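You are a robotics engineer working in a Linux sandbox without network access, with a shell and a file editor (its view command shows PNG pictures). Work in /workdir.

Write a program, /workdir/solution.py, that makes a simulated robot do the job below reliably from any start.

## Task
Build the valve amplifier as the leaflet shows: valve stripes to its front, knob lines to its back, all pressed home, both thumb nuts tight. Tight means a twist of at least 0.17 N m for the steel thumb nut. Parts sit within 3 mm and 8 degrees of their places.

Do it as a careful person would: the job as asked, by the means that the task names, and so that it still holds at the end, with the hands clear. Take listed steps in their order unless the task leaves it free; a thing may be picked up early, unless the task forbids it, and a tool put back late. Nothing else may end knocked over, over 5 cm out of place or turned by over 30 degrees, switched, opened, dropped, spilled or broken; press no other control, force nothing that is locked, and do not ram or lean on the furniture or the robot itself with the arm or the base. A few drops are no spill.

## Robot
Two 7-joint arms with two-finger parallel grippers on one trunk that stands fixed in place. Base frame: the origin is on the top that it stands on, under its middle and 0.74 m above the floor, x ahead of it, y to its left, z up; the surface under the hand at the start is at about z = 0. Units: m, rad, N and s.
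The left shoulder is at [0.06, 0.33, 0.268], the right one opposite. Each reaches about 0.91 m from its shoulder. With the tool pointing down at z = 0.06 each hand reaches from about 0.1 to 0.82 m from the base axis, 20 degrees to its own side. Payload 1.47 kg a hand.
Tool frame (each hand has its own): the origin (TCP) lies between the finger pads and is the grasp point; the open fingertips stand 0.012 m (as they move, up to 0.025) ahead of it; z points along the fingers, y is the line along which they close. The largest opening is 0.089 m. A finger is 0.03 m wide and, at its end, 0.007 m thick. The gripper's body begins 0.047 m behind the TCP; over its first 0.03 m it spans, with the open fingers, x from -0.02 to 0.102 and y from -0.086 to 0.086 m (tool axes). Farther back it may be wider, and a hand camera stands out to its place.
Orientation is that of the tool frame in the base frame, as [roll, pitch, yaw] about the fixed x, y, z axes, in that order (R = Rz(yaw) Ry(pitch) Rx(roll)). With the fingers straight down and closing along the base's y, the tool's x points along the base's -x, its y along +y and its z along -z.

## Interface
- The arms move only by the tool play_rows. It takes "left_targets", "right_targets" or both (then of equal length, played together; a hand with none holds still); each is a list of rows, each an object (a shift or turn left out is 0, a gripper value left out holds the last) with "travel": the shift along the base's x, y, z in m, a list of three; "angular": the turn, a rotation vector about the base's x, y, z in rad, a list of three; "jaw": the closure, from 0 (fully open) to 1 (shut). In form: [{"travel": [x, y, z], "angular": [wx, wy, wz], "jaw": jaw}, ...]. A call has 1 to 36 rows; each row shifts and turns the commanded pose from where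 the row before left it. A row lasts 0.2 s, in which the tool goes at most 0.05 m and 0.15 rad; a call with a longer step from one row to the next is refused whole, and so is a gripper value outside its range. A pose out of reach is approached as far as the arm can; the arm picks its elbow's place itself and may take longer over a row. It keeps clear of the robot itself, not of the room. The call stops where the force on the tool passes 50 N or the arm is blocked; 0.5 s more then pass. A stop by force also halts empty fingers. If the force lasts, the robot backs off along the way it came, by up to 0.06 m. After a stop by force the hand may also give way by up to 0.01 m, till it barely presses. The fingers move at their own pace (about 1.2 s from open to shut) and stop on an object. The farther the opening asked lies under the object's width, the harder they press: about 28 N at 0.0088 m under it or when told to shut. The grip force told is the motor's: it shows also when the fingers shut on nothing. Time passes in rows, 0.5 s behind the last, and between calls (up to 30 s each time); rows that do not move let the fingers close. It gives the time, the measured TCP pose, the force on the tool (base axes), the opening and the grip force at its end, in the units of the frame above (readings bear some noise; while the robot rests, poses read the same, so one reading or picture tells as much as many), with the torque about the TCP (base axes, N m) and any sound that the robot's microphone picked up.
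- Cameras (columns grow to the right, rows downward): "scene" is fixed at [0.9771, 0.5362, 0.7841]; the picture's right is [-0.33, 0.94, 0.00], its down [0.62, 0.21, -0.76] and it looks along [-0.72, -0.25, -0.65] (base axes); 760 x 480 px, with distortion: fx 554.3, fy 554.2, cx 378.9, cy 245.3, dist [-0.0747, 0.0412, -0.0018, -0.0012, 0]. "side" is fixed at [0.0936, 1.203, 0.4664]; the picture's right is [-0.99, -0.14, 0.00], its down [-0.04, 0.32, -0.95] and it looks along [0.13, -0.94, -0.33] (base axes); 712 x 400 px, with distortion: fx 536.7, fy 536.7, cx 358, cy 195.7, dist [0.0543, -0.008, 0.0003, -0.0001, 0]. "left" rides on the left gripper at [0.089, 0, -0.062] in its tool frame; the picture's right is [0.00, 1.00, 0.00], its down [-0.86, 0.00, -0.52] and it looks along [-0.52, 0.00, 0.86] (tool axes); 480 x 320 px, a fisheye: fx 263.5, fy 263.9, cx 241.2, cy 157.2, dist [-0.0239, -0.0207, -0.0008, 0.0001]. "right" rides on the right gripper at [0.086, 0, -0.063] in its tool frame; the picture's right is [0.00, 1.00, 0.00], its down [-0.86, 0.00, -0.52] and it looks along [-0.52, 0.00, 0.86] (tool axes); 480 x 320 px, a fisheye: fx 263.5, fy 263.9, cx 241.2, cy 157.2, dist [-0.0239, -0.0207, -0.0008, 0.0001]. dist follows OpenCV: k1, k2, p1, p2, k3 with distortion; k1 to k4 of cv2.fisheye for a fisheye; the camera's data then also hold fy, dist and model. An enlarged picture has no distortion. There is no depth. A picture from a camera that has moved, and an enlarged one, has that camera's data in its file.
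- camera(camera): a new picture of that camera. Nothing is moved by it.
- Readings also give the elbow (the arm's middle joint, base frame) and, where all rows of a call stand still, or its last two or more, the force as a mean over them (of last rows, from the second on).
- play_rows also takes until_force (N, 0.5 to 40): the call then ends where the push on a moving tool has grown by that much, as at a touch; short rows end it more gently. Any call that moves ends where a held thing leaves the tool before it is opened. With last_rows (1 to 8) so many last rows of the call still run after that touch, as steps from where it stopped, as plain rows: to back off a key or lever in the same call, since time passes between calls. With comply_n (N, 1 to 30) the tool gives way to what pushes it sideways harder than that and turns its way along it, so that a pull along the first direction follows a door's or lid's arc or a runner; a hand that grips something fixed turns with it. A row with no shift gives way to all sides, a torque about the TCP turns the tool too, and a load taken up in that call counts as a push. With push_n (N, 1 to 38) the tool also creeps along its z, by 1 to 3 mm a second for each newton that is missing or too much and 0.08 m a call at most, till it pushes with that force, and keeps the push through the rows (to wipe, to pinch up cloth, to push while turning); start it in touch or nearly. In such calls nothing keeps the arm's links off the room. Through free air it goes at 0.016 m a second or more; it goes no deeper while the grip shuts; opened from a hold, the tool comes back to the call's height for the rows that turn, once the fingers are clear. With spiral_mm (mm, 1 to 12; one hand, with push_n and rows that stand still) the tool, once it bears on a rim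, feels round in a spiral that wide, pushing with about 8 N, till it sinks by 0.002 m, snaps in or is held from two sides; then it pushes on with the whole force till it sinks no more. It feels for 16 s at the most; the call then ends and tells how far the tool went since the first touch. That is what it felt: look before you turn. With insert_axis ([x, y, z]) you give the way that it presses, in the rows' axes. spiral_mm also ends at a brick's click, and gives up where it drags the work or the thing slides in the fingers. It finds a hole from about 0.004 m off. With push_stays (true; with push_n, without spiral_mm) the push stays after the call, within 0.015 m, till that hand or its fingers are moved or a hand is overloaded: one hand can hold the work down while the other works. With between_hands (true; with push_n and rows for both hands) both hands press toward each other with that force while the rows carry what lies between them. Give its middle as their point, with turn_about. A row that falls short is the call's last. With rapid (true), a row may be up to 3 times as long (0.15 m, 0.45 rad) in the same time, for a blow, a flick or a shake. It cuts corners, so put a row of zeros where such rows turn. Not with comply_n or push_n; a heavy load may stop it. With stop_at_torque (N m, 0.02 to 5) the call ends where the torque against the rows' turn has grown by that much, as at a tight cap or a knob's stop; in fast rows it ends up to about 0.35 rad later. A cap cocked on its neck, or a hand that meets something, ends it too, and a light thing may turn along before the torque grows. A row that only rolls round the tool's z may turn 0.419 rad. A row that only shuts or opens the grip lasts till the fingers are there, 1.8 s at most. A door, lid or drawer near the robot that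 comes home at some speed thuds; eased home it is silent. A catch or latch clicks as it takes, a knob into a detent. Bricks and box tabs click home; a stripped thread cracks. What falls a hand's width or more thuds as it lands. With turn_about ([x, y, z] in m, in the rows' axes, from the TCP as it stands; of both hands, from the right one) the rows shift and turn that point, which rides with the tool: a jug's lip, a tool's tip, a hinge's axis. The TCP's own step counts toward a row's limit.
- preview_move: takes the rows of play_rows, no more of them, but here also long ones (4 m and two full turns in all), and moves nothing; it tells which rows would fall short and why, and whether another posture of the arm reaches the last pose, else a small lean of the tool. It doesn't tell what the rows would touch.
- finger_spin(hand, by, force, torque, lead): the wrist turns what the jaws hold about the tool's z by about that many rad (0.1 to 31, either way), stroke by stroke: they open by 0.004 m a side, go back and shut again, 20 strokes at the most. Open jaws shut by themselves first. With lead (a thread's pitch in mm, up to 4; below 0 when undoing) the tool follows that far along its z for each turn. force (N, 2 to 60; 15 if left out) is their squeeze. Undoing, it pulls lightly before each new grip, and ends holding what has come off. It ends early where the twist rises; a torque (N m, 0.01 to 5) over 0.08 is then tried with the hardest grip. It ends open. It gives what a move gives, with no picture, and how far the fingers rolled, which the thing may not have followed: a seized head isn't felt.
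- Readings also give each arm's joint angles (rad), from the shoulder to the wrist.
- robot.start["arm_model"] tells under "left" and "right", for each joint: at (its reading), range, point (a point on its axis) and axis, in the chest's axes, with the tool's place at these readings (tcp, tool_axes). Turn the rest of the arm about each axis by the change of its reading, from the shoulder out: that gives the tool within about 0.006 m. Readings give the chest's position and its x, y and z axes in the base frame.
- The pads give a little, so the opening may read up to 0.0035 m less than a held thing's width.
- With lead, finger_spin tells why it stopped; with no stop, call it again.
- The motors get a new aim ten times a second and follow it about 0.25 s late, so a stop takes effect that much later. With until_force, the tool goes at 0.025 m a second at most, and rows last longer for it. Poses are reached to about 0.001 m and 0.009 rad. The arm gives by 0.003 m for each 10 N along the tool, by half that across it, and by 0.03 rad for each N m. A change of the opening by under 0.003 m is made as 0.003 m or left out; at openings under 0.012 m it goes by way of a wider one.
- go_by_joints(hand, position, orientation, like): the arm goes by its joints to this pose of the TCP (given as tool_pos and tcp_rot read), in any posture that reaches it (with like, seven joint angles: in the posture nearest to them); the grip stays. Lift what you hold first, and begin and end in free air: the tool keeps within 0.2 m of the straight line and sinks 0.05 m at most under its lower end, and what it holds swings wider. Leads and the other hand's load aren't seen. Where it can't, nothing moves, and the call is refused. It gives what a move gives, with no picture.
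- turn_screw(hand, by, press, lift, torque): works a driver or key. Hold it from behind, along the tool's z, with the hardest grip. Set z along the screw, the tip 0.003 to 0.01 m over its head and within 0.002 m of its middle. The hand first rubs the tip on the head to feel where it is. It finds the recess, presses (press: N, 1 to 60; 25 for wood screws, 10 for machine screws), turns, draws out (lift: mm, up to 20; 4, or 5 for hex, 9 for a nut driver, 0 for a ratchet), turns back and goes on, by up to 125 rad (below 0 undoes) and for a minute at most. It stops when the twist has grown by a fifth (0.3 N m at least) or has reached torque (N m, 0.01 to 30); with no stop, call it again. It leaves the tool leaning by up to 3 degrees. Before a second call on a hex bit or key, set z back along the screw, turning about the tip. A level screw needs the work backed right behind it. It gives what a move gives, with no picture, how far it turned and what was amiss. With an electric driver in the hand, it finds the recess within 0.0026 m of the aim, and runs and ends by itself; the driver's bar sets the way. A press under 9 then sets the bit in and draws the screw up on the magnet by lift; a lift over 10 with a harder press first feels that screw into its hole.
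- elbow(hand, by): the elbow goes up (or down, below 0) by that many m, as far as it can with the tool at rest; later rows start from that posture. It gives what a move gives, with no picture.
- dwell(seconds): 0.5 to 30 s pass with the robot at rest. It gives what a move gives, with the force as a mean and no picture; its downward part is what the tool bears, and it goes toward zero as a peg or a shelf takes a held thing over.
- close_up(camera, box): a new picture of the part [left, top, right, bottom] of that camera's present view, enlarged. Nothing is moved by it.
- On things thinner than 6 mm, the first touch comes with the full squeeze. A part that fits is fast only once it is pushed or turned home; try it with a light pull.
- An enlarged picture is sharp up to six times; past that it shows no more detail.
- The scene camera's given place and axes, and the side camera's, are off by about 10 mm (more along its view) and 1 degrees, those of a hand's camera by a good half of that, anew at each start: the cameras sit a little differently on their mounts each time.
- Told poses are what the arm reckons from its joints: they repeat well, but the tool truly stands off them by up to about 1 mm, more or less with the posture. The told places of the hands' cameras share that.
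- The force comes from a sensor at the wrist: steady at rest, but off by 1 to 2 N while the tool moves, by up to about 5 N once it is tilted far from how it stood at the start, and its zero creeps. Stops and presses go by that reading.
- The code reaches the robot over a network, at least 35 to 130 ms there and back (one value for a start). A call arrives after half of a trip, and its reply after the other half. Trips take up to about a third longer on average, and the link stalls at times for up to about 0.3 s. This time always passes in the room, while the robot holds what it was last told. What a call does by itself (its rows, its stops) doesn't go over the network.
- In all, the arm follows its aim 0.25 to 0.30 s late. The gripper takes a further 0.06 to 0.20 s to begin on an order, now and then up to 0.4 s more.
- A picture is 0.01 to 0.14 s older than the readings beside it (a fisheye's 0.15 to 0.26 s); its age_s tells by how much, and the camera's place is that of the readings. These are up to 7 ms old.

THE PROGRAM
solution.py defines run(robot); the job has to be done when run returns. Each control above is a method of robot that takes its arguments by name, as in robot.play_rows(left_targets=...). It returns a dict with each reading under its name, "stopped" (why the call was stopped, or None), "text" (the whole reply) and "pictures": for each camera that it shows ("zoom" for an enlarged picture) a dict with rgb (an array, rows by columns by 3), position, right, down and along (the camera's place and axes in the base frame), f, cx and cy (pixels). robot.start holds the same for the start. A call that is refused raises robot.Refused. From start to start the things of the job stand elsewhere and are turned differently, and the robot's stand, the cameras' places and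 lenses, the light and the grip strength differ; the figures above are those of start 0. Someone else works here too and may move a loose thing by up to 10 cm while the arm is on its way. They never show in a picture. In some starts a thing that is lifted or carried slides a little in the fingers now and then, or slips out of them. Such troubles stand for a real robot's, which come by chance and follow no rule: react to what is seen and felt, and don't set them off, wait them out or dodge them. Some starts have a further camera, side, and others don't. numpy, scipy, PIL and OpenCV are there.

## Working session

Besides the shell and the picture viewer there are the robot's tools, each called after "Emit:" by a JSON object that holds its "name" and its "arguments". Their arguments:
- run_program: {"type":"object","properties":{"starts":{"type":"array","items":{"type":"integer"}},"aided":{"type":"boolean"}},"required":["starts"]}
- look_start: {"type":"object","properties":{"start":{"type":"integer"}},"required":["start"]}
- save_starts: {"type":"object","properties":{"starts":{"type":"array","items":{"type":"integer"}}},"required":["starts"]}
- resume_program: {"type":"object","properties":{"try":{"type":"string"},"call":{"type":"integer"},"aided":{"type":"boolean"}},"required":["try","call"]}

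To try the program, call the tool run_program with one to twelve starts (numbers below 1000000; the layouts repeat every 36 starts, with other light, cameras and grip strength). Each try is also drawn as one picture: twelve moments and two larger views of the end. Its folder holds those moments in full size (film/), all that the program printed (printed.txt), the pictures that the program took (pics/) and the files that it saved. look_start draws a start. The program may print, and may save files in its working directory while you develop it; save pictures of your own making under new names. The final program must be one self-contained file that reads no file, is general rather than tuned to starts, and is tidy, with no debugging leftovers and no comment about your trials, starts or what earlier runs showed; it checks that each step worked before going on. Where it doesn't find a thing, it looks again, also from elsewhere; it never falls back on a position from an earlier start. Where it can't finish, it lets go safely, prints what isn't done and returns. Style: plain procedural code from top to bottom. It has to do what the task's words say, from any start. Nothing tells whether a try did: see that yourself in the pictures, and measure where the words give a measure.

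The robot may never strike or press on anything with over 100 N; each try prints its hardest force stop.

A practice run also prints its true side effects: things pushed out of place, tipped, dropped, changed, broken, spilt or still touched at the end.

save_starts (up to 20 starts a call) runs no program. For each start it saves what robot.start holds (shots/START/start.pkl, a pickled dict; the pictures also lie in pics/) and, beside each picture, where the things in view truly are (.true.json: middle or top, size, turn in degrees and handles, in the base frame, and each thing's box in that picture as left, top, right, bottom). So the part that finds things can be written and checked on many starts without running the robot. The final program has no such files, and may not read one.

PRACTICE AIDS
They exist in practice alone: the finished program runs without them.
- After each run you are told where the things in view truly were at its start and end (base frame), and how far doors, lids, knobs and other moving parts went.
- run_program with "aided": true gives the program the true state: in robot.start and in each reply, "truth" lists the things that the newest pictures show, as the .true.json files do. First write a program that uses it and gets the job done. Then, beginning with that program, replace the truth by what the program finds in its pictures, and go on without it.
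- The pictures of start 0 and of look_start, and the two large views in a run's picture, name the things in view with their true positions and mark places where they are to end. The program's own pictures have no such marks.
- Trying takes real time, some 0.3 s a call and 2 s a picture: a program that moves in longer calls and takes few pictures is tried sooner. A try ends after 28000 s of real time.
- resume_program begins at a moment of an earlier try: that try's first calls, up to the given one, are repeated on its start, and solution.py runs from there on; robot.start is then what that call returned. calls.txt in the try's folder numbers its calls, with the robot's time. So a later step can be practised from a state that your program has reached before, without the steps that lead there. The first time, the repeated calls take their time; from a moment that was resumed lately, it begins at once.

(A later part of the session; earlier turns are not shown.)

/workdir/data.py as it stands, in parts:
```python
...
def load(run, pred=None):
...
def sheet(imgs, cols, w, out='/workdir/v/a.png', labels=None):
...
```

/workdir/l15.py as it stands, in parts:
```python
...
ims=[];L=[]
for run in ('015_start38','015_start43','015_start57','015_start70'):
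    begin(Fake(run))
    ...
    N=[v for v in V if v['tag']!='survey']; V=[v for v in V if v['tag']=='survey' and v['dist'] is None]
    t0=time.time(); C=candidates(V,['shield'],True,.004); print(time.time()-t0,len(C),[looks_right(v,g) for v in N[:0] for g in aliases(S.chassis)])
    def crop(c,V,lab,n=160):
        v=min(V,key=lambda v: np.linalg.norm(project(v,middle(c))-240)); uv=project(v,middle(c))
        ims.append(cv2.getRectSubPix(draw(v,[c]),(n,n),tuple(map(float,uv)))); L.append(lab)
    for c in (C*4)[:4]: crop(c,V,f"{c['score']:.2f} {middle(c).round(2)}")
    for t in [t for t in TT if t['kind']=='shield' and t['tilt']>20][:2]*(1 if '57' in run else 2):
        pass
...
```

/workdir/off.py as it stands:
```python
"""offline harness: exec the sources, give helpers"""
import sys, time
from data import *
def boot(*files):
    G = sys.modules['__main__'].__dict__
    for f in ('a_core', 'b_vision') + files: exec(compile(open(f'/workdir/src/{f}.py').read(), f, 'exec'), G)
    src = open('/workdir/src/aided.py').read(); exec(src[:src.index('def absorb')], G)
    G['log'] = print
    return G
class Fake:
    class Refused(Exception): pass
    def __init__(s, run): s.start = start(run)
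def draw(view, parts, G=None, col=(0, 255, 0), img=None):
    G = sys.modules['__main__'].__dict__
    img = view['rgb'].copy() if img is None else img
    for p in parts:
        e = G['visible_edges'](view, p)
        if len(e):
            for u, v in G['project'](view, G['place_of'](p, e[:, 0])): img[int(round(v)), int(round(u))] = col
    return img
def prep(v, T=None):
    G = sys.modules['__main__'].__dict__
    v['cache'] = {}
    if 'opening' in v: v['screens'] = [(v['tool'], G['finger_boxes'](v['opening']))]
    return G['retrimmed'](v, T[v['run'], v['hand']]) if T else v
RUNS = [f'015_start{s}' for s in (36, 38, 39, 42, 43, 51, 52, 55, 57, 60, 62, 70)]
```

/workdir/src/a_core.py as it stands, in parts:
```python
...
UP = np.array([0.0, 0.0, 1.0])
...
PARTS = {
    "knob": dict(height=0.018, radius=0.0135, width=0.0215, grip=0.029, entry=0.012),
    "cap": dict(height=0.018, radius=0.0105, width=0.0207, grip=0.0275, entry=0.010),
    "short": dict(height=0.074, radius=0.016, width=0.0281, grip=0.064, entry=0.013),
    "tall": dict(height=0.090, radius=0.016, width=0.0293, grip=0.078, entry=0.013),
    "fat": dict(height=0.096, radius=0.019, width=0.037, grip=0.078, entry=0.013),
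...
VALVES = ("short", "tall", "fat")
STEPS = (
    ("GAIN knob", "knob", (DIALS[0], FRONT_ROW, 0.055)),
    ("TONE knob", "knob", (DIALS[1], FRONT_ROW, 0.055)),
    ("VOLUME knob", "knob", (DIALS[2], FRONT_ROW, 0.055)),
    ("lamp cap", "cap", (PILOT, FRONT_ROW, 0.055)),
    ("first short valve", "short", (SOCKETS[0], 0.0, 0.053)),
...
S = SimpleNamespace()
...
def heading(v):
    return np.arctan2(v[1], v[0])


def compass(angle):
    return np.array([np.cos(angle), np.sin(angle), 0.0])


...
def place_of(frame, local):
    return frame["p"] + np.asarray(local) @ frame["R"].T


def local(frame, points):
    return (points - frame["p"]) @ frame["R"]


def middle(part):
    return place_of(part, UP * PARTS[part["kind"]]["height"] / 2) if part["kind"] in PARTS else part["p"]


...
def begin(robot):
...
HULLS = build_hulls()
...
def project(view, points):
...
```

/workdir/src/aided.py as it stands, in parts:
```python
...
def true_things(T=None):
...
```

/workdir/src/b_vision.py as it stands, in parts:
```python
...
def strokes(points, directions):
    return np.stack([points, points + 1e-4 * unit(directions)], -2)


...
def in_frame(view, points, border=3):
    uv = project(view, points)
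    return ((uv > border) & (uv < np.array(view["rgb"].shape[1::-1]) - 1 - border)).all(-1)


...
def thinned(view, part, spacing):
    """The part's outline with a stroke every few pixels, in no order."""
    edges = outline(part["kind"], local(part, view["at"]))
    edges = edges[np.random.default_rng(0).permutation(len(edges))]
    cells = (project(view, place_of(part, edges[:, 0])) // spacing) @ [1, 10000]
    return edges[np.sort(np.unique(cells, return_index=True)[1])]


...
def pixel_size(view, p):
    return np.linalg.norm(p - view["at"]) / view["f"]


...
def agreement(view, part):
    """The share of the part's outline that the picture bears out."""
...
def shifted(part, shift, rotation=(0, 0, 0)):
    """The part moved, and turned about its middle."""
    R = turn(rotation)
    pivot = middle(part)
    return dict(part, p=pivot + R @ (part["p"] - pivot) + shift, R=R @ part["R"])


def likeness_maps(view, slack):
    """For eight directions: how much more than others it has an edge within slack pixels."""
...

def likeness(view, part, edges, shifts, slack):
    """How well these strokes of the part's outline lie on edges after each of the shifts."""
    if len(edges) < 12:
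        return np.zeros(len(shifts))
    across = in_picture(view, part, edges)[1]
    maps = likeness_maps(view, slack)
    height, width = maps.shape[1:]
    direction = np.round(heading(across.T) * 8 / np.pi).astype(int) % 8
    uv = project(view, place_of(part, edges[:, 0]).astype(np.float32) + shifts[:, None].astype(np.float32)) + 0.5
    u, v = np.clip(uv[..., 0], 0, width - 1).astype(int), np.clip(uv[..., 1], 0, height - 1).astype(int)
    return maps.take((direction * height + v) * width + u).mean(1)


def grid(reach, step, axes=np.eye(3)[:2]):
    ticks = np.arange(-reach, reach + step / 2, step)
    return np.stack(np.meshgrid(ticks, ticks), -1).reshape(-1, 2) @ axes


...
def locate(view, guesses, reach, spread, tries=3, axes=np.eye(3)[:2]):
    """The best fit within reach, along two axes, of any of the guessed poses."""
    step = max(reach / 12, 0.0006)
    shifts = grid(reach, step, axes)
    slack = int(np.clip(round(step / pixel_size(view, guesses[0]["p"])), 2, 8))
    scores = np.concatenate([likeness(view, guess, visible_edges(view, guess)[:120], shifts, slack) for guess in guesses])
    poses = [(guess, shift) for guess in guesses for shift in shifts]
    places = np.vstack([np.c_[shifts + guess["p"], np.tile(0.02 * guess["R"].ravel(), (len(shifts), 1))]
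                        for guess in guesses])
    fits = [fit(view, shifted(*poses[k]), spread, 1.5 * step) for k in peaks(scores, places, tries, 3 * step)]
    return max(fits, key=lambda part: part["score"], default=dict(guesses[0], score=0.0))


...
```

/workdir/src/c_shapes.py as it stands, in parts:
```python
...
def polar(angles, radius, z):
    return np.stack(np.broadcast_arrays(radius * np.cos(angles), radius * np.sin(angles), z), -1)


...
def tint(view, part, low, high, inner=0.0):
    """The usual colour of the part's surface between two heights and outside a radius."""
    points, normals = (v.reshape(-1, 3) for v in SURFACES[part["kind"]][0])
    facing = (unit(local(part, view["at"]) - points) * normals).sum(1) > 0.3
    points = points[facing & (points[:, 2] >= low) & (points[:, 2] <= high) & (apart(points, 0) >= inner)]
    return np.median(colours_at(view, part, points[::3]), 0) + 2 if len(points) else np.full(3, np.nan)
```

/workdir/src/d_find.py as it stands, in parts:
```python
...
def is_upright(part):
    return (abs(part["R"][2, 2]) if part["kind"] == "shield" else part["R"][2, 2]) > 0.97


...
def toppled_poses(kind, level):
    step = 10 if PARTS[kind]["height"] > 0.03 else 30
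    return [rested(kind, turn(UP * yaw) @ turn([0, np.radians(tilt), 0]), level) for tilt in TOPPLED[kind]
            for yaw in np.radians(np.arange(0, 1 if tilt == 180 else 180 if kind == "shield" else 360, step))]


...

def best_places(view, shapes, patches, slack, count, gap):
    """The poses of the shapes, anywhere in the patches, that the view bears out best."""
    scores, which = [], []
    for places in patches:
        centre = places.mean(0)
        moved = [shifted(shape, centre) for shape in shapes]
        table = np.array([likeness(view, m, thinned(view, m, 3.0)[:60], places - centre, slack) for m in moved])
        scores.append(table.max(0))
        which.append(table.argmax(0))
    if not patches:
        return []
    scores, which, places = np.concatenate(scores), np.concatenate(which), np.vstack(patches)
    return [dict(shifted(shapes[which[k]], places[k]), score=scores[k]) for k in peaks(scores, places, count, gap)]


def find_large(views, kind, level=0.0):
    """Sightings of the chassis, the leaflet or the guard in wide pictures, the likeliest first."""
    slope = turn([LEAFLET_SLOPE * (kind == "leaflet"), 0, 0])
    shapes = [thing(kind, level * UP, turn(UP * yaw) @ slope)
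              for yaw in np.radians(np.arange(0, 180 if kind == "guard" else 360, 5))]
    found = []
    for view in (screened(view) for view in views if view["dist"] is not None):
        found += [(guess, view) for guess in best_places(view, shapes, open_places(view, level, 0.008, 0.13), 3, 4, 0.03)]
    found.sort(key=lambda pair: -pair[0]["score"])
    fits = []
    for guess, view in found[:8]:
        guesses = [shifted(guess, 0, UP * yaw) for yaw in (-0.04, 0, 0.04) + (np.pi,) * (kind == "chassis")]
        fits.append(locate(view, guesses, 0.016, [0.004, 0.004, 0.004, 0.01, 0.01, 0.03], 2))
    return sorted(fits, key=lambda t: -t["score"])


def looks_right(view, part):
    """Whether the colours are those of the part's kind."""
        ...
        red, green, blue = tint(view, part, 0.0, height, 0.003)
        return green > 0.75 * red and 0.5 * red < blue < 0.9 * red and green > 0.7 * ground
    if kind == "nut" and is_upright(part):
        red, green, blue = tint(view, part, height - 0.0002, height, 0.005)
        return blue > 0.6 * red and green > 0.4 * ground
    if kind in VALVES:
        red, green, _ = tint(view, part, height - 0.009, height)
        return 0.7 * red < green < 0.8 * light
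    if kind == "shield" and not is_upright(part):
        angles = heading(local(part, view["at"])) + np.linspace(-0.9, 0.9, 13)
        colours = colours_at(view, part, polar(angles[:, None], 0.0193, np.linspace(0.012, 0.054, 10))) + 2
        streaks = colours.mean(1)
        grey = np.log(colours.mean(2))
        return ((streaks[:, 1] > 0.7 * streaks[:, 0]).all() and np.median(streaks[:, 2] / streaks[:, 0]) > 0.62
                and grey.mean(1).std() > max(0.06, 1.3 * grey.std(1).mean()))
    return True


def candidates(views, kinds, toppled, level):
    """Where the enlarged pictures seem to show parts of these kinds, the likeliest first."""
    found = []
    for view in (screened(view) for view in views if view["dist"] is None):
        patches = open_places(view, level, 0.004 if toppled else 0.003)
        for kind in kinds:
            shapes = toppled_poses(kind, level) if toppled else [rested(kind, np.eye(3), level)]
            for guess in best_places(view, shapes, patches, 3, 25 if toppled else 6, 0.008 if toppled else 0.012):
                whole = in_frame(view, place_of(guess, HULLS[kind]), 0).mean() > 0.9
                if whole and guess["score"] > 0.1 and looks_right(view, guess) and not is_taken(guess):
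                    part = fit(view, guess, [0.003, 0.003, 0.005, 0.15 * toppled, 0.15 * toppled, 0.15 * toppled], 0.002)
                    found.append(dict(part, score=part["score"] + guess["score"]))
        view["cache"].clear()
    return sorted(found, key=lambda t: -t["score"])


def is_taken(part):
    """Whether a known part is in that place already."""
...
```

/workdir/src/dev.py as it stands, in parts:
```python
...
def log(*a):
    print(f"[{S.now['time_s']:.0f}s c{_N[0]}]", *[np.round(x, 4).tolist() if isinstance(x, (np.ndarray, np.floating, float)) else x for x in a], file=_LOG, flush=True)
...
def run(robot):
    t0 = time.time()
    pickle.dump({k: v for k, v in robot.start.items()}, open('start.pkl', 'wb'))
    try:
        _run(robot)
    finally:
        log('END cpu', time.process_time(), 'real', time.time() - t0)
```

View /workdir/v/a.png

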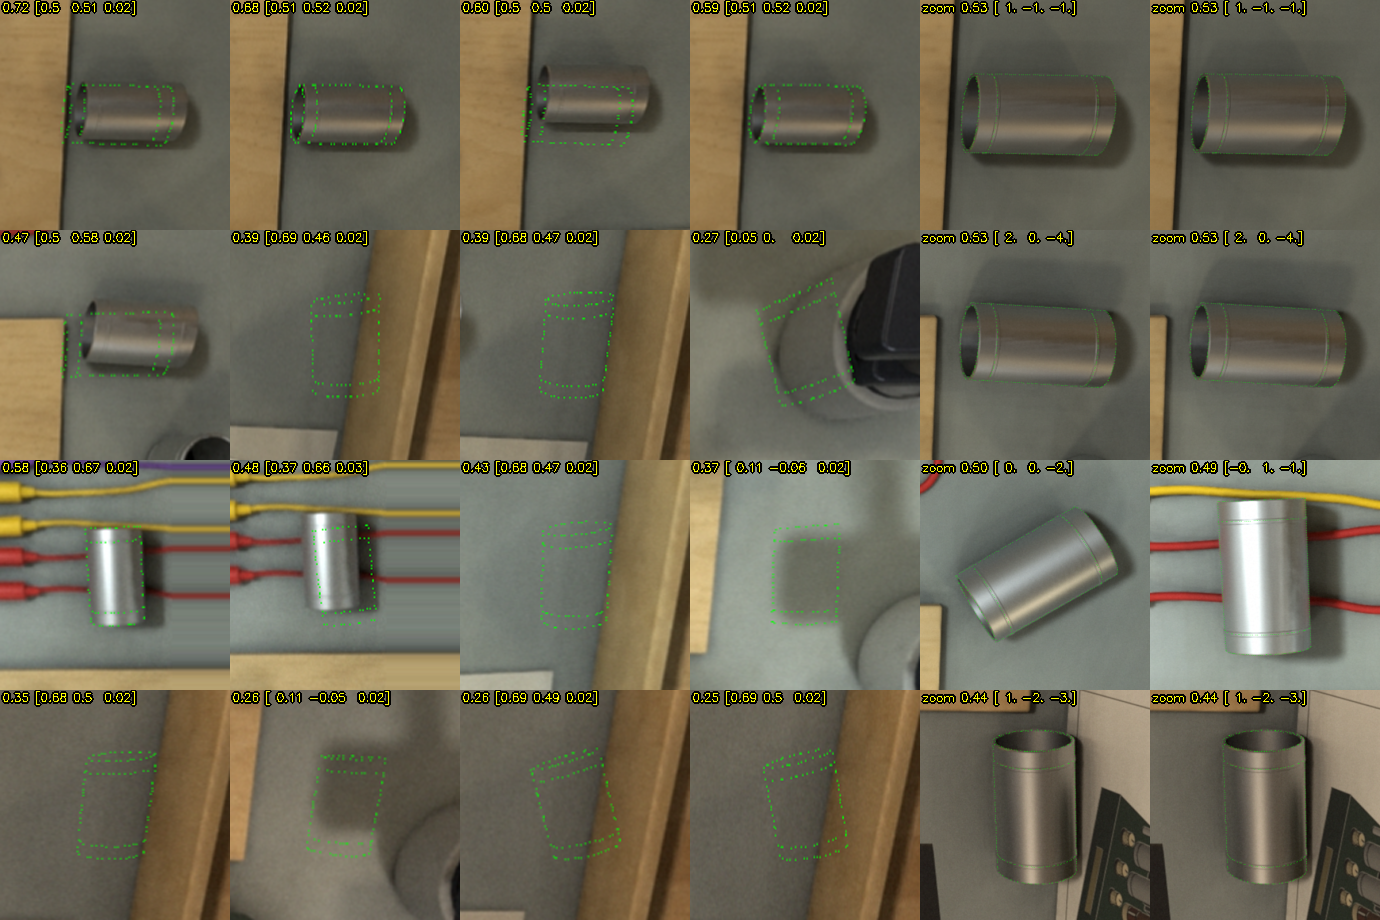

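```bash
cd /workdir; python3 - <<'EOF'
s=open('src/b_vision.py').read()
s=s.replace('''def likeness(view, part, edges, shifts, slack):
    """How well these strokes of the part's outline lie on edges after each of the shifts."""
''','''def sheen_maps(view):
    """For eight directions: where something grey shades across it, as a metal tube does."""
    cache = view["cache"]
    if "sheen" not in cache:
        image = cv2.GaussianBlur(view["rgb"].astype(np.float32), (0, 0), 1.5) + 4
        grey = np.log(image.mean(2))
        gx, gy = cv2.Sobel(grey, -1, 1, 0) / 8, cv2.Sobel(grey, -1, 0, 1) / 8
        neutral = image.min(2) > 0.58 * image.max(2)
        field = np.dstack([gx * gx - gy * gy, 2 * gx * gy]) / (gx * gx + gy * gy + 0.015 ** 2)[..., None]
        maps = np.array([np.where(neutral, field @ compass(a)[:2].astype(np.float32), -0.5)
                         for a in np.arange(8) * np.pi / 4], np.float32)
        maps[:, [0, -1]] = maps[:, :, [0, -1]] = 0
        cache["sheen"] = maps
    return cache["sheen"]


def likeness(view, part, edges, shifts, maps):
    """How well the part's strokes lie on what the maps show, after each of the shifts."""
''').replace("    maps = likeness_maps(view, slack)\n    height","    height")
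s=s.replace('''    slack = int(np.clip(round(step / pixel_size(view, guesses[0]["p"])), 2, 8))
''','''    maps = likeness_maps(view, int(np.clip(round(step / pixel_size(view, guesses[0]["p"])), 2, 8)))
''').replace("[:120], shifts, slack)","[:120], shifts, maps)")
open('src/b_vision.py','w').write(s)
s=open('src/d_find.py').read()
s=s.replace('''def best_places(view, shapes, patches, slack, count, gap):''','''def promise(view, part, shifts):
    """How much the view looks like the part after each of the shifts."""
    score = likeness(view, part, thinned(view, part, 3.0)[:60], shifts, likeness_maps(view, 3))
    if part["kind"] == "shield" and not is_upright(part):
        angles = heading(local(part, view["at"])) + np.linspace(-0.9, 0.9, 9)
        streaks = strokes(polar(angles[:, None], 0.0193, np.linspace(0.005, 0.061, 6)).reshape(-1, 3), UP)
        score = score + 0.6 * likeness(view, part, streaks, shifts, sheen_maps(view))
    return score


def best_places(view, shapes, patches, count, gap):''')
s=s.replace('''        moved = [shifted(shape, centre) for shape in shapes]
        table = np.array([likeness(view, m, thinned(view, m, 3.0)[:60], places - centre, slack) for m in moved])
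''','''        table = np.array([promise(view, shifted(shape, centre), places - centre) for shape in shapes])
''').replace("0.13), 3, 4, 0.03)","0.13), 4, 0.03)").replace("patches, 3, 25 if toppled else 6, 0.008 if toppled else 0.012)","patches, 8, 0.012)")
a=s.index('    if kind == "shield" and not is_upright(part):\n        angles = heading(local(part, view["at"])) + np.linspace(-0.9, 0.9, 13)'); b=s.index('    return True\n',a)
s=s[:a]+s[b:]
open('src/d_find.py','w').write(s)
s=open('l15.py').read()
s=s[:s.index("    for t in [t for t in TT if t['kind']=='shield'")]+"sheet(ims,8,170,labels=L)\n"
s=s.replace("('015_start38','015_start43','015_start57','015_start70')","('015_start38','015_start43','015_start57','015_start70','015_start52','015_start60')").replace("candidates(V,['shield']","candidates(V,['tall' if run[-2:] in ('52','60') else 'shield']")
s=s.replace("v=min(V,key=lambda v: np.linalg.norm(project(v,middle(c))-240))","v=max(V,key=lambda v: agreement(v,c)*in_frame(v,middle(c),30))").replace("(n,n)","(180,180)")
open('l15.py','w').write(s)
EOF
python3 l15.py
```

```text
12.567164421081543 70 []
12.230437517166138 66 []
12.582774877548218 70 []
11.957207679748535 71 []
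21.19214415550232 15 []
20.738993406295776 26 []
```

View /workdir/v/a.png

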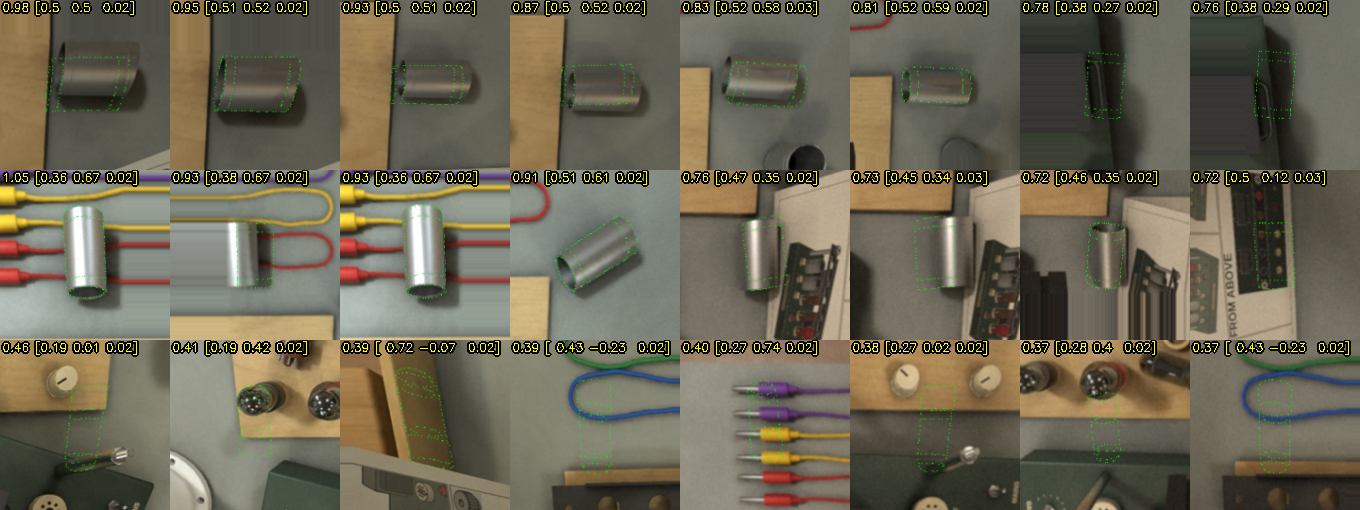

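```bash
cd /workdir; cat > l16.py <<'EOF'
from off import *
boot('c_shapes','d_find')
T = pickle.load(open('trims.pkl','rb'))
ims=[];L=[]
for run in ('015_start52','015_start60','015_start55'):
    begin(Fake(run))
    V=[prep(v,T) for v in load(run, lambda d: (d['tag']=='survey' or d['tag'][:2] in (('near','tall'),('near','short'))) and d['time']<50)]
    TT=[]
    for v in V:
        for t in true_things(v['truth']):
            if not any(np.linalg.norm(t['p']-o['p'])<.003 for o in TT): TT.append(t)
    S.chassis=T[run,'chassis']; S.leaflet=[t for t in TT if t['kind']=='leaflet'][0]; S.loose=[t for t in TT if t['kind'] in PARTS and t['tilt']<20]
    t=max([t for t in TT if t['kind'] in VALVES],key=lambda t:t['tilt']+t['p'][2]*100); print(t['tilt'],middle(t))
    N=[v for v in V if v['tag']!='survey']; V=[v for v in V if v['tag']=='survey' and v['dist'] is None]
    v=min(N,key=lambda v: np.linalg.norm(project(v,middle(t))-240))
    G=[shifted(g,middle(t)*[1,1,0]) for g in toppled_poses('tall',0.009)] if t['tilt']>30 else [t]
    f=locate(v,G,.012,[.003,.003,.005,.15,.15,.15]); ims.append(draw(v,[f])); L.append(f"{f['score']:.2f} {((middle(f)-middle(t))*1000).round(0)} {f['R'][:,2].round(2)}")
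    print(looks_right(v,f),is_taken(f),tint(v,f,.081,.09))
    for v in V:
        if in_frame(v,middle(f),10): print(in_frame(v, place_of(f, HULLS['tall']), 0).mean(), promise(v,f,grid(.004,.001)).max(), agreement(v,f), looks_right(v,f)); w=v
    ims.append(draw(w,[f])); L.append('')
sheet(ims,3,450,labels=L)
EOF
python3 l16.py
```

```text
91 [0.251 0.529 0.024]
True False [83.3125  74.90527 64.42969]
0.7222222222222222 0.080059215 0.24197771327823683 True
1.0 0.09160348 0.2776773786234631 True
0.6984126984126984 0.10651109 0.32252483956158956 True
91 [0.364 0.46  0.025]
True False [74.63281 59.96875 40.77539]
0.9523809523809523 0.13891974 0.4387192643839499 True
0.6031746031746031 0.026668942 0.40440652564443735 True
0.8677248677248677 0.098657794 0.2714006121219315 True
0 [0.283 0.562 0.048]
True True [nan nan nan]
1.0 0.21891065 0.35504940475434305 True
1.0 0.28926814 0.4086668374019384 True
```

View /workdir/v/a.png

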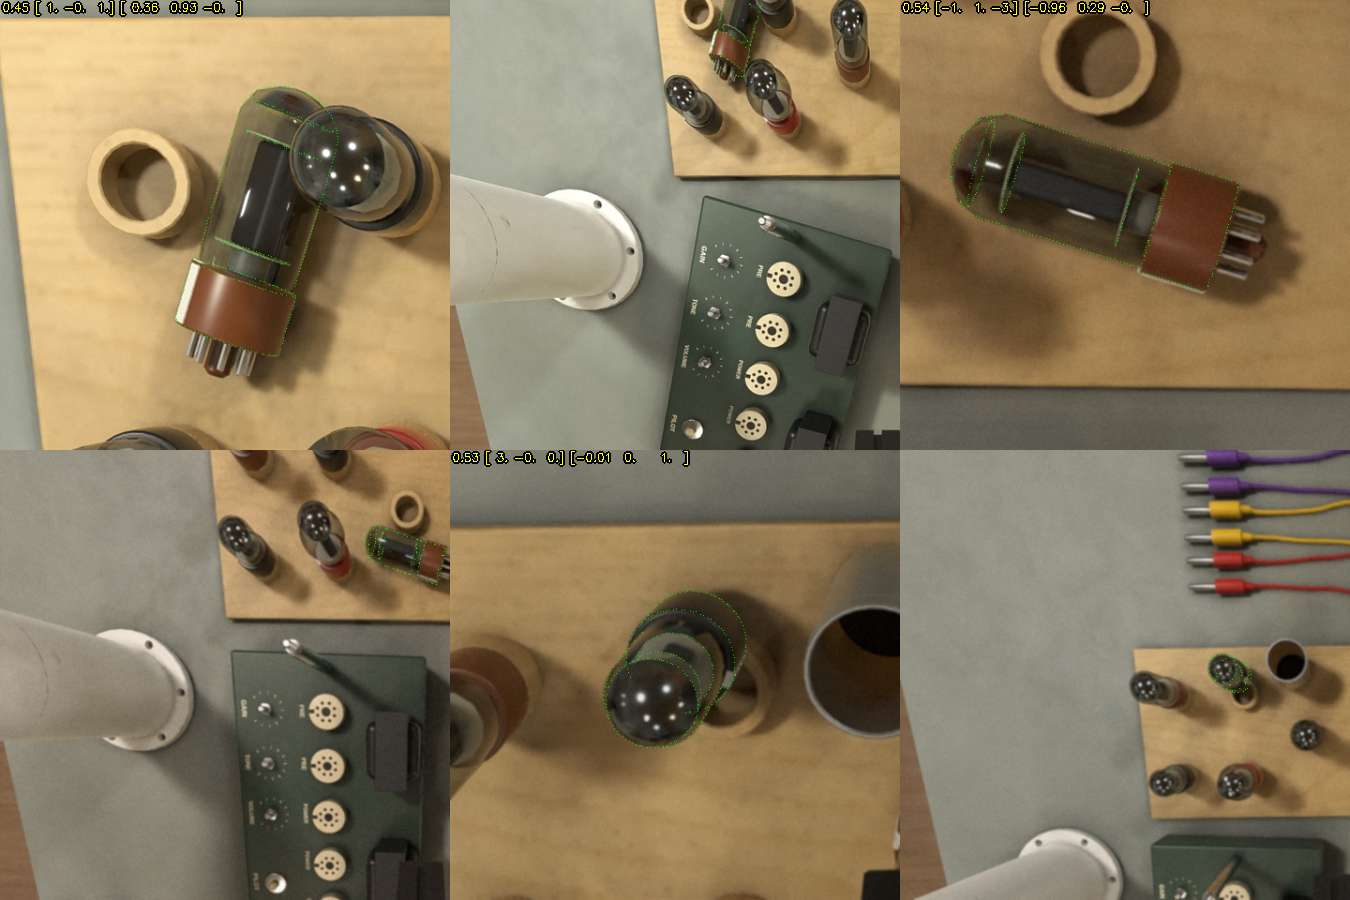

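```bash
cd /workdir; python3 - <<'EOF'
s=open('src/b_vision.py').read()
s=s.replace('''def likeness(view, part, edges, shifts, maps):''','''def standout_maps(view):
    """Where the colour differs from that of the wider surroundings; the same for all directions."""
    cache = view["cache"]
    if "standout" not in cache:
        small = cv2.medianBlur(cv2.resize(view["rgb"], None, fx=0.25, fy=0.25, interpolation=cv2.INTER_AREA), 31)
        ground = cv2.resize(small, view["rgb"].shape[1::-1]).astype(np.float32)
        ratio = np.log((cv2.GaussianBlur(view["rgb"].astype(np.float32), (0, 0), 1.5) + 10) / (ground + 10))
        cache["standout"] = np.tile(np.tanh(3 * np.ptp(ratio, axis=2) + 1.5 * abs(ratio.mean(2))) ** 2, (8, 1, 1))
    return cache["standout"]


def likeness(view, part, edges, shifts, maps):''')
open('src/b_vision.py','w').write(s)
s=open('src/d_find.py').read()
s=s.replace('''        score = score + 0.6 * likeness(view, part, streaks, shifts, sheen_maps(view))
''','''        score = score + 0.6 * likeness(view, part, streaks, shifts, sheen_maps(view))
    elif part["kind"] in TURNED and not is_upright(part):
        core = HULLS[part["kind"]][np.linspace(0, len(HULLS[part["kind"]]) - 1, 30).astype(int)] * [0.6, 0.6, 1]
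        score = score + 0.3 * likeness(view, part, strokes(core, UP), shifts, standout_maps(view))
''').replace(".mean() > 0.9",".mean() > 0.8")
open('src/d_find.py','w').write(s)
s=open('l15.py').read()
s=s.replace("('015_start38','015_start43','015_start57','015_start70','015_start52','015_start60')","('015_start52','015_start60','015_start42')")
s=s.replace("candidates(V,['tall' if run[-2:] in ('52','60') else 'shield']","candidates(V,['tall' if run[-2:] in ('52','60') else 'nut']").replace("(C*4)[:4]","(C*8)[:8]")
s=s.replace("    C=","    pass\n    C=").replace("    t0=time.time(); C=","""    if run[-2:]=='42':
        V=[prep(v,T) for v in load(run, lambda d: d['tag']=='survey' and 410<d['time']<420 and d['dist'] is None)]; S.loose=[t for t in S.loose if t['kind']=='nut' and t['p'][1]<-.06]; S.fitted=list(STEPS[:12])
    t0=time.time(); C=""")
open('l15.py','w').write(s)
EOF
python3 l15.py
```

```text
26.024088621139526 21 []
25.073067665100098 26 []
2.24943470954895 16 []
```

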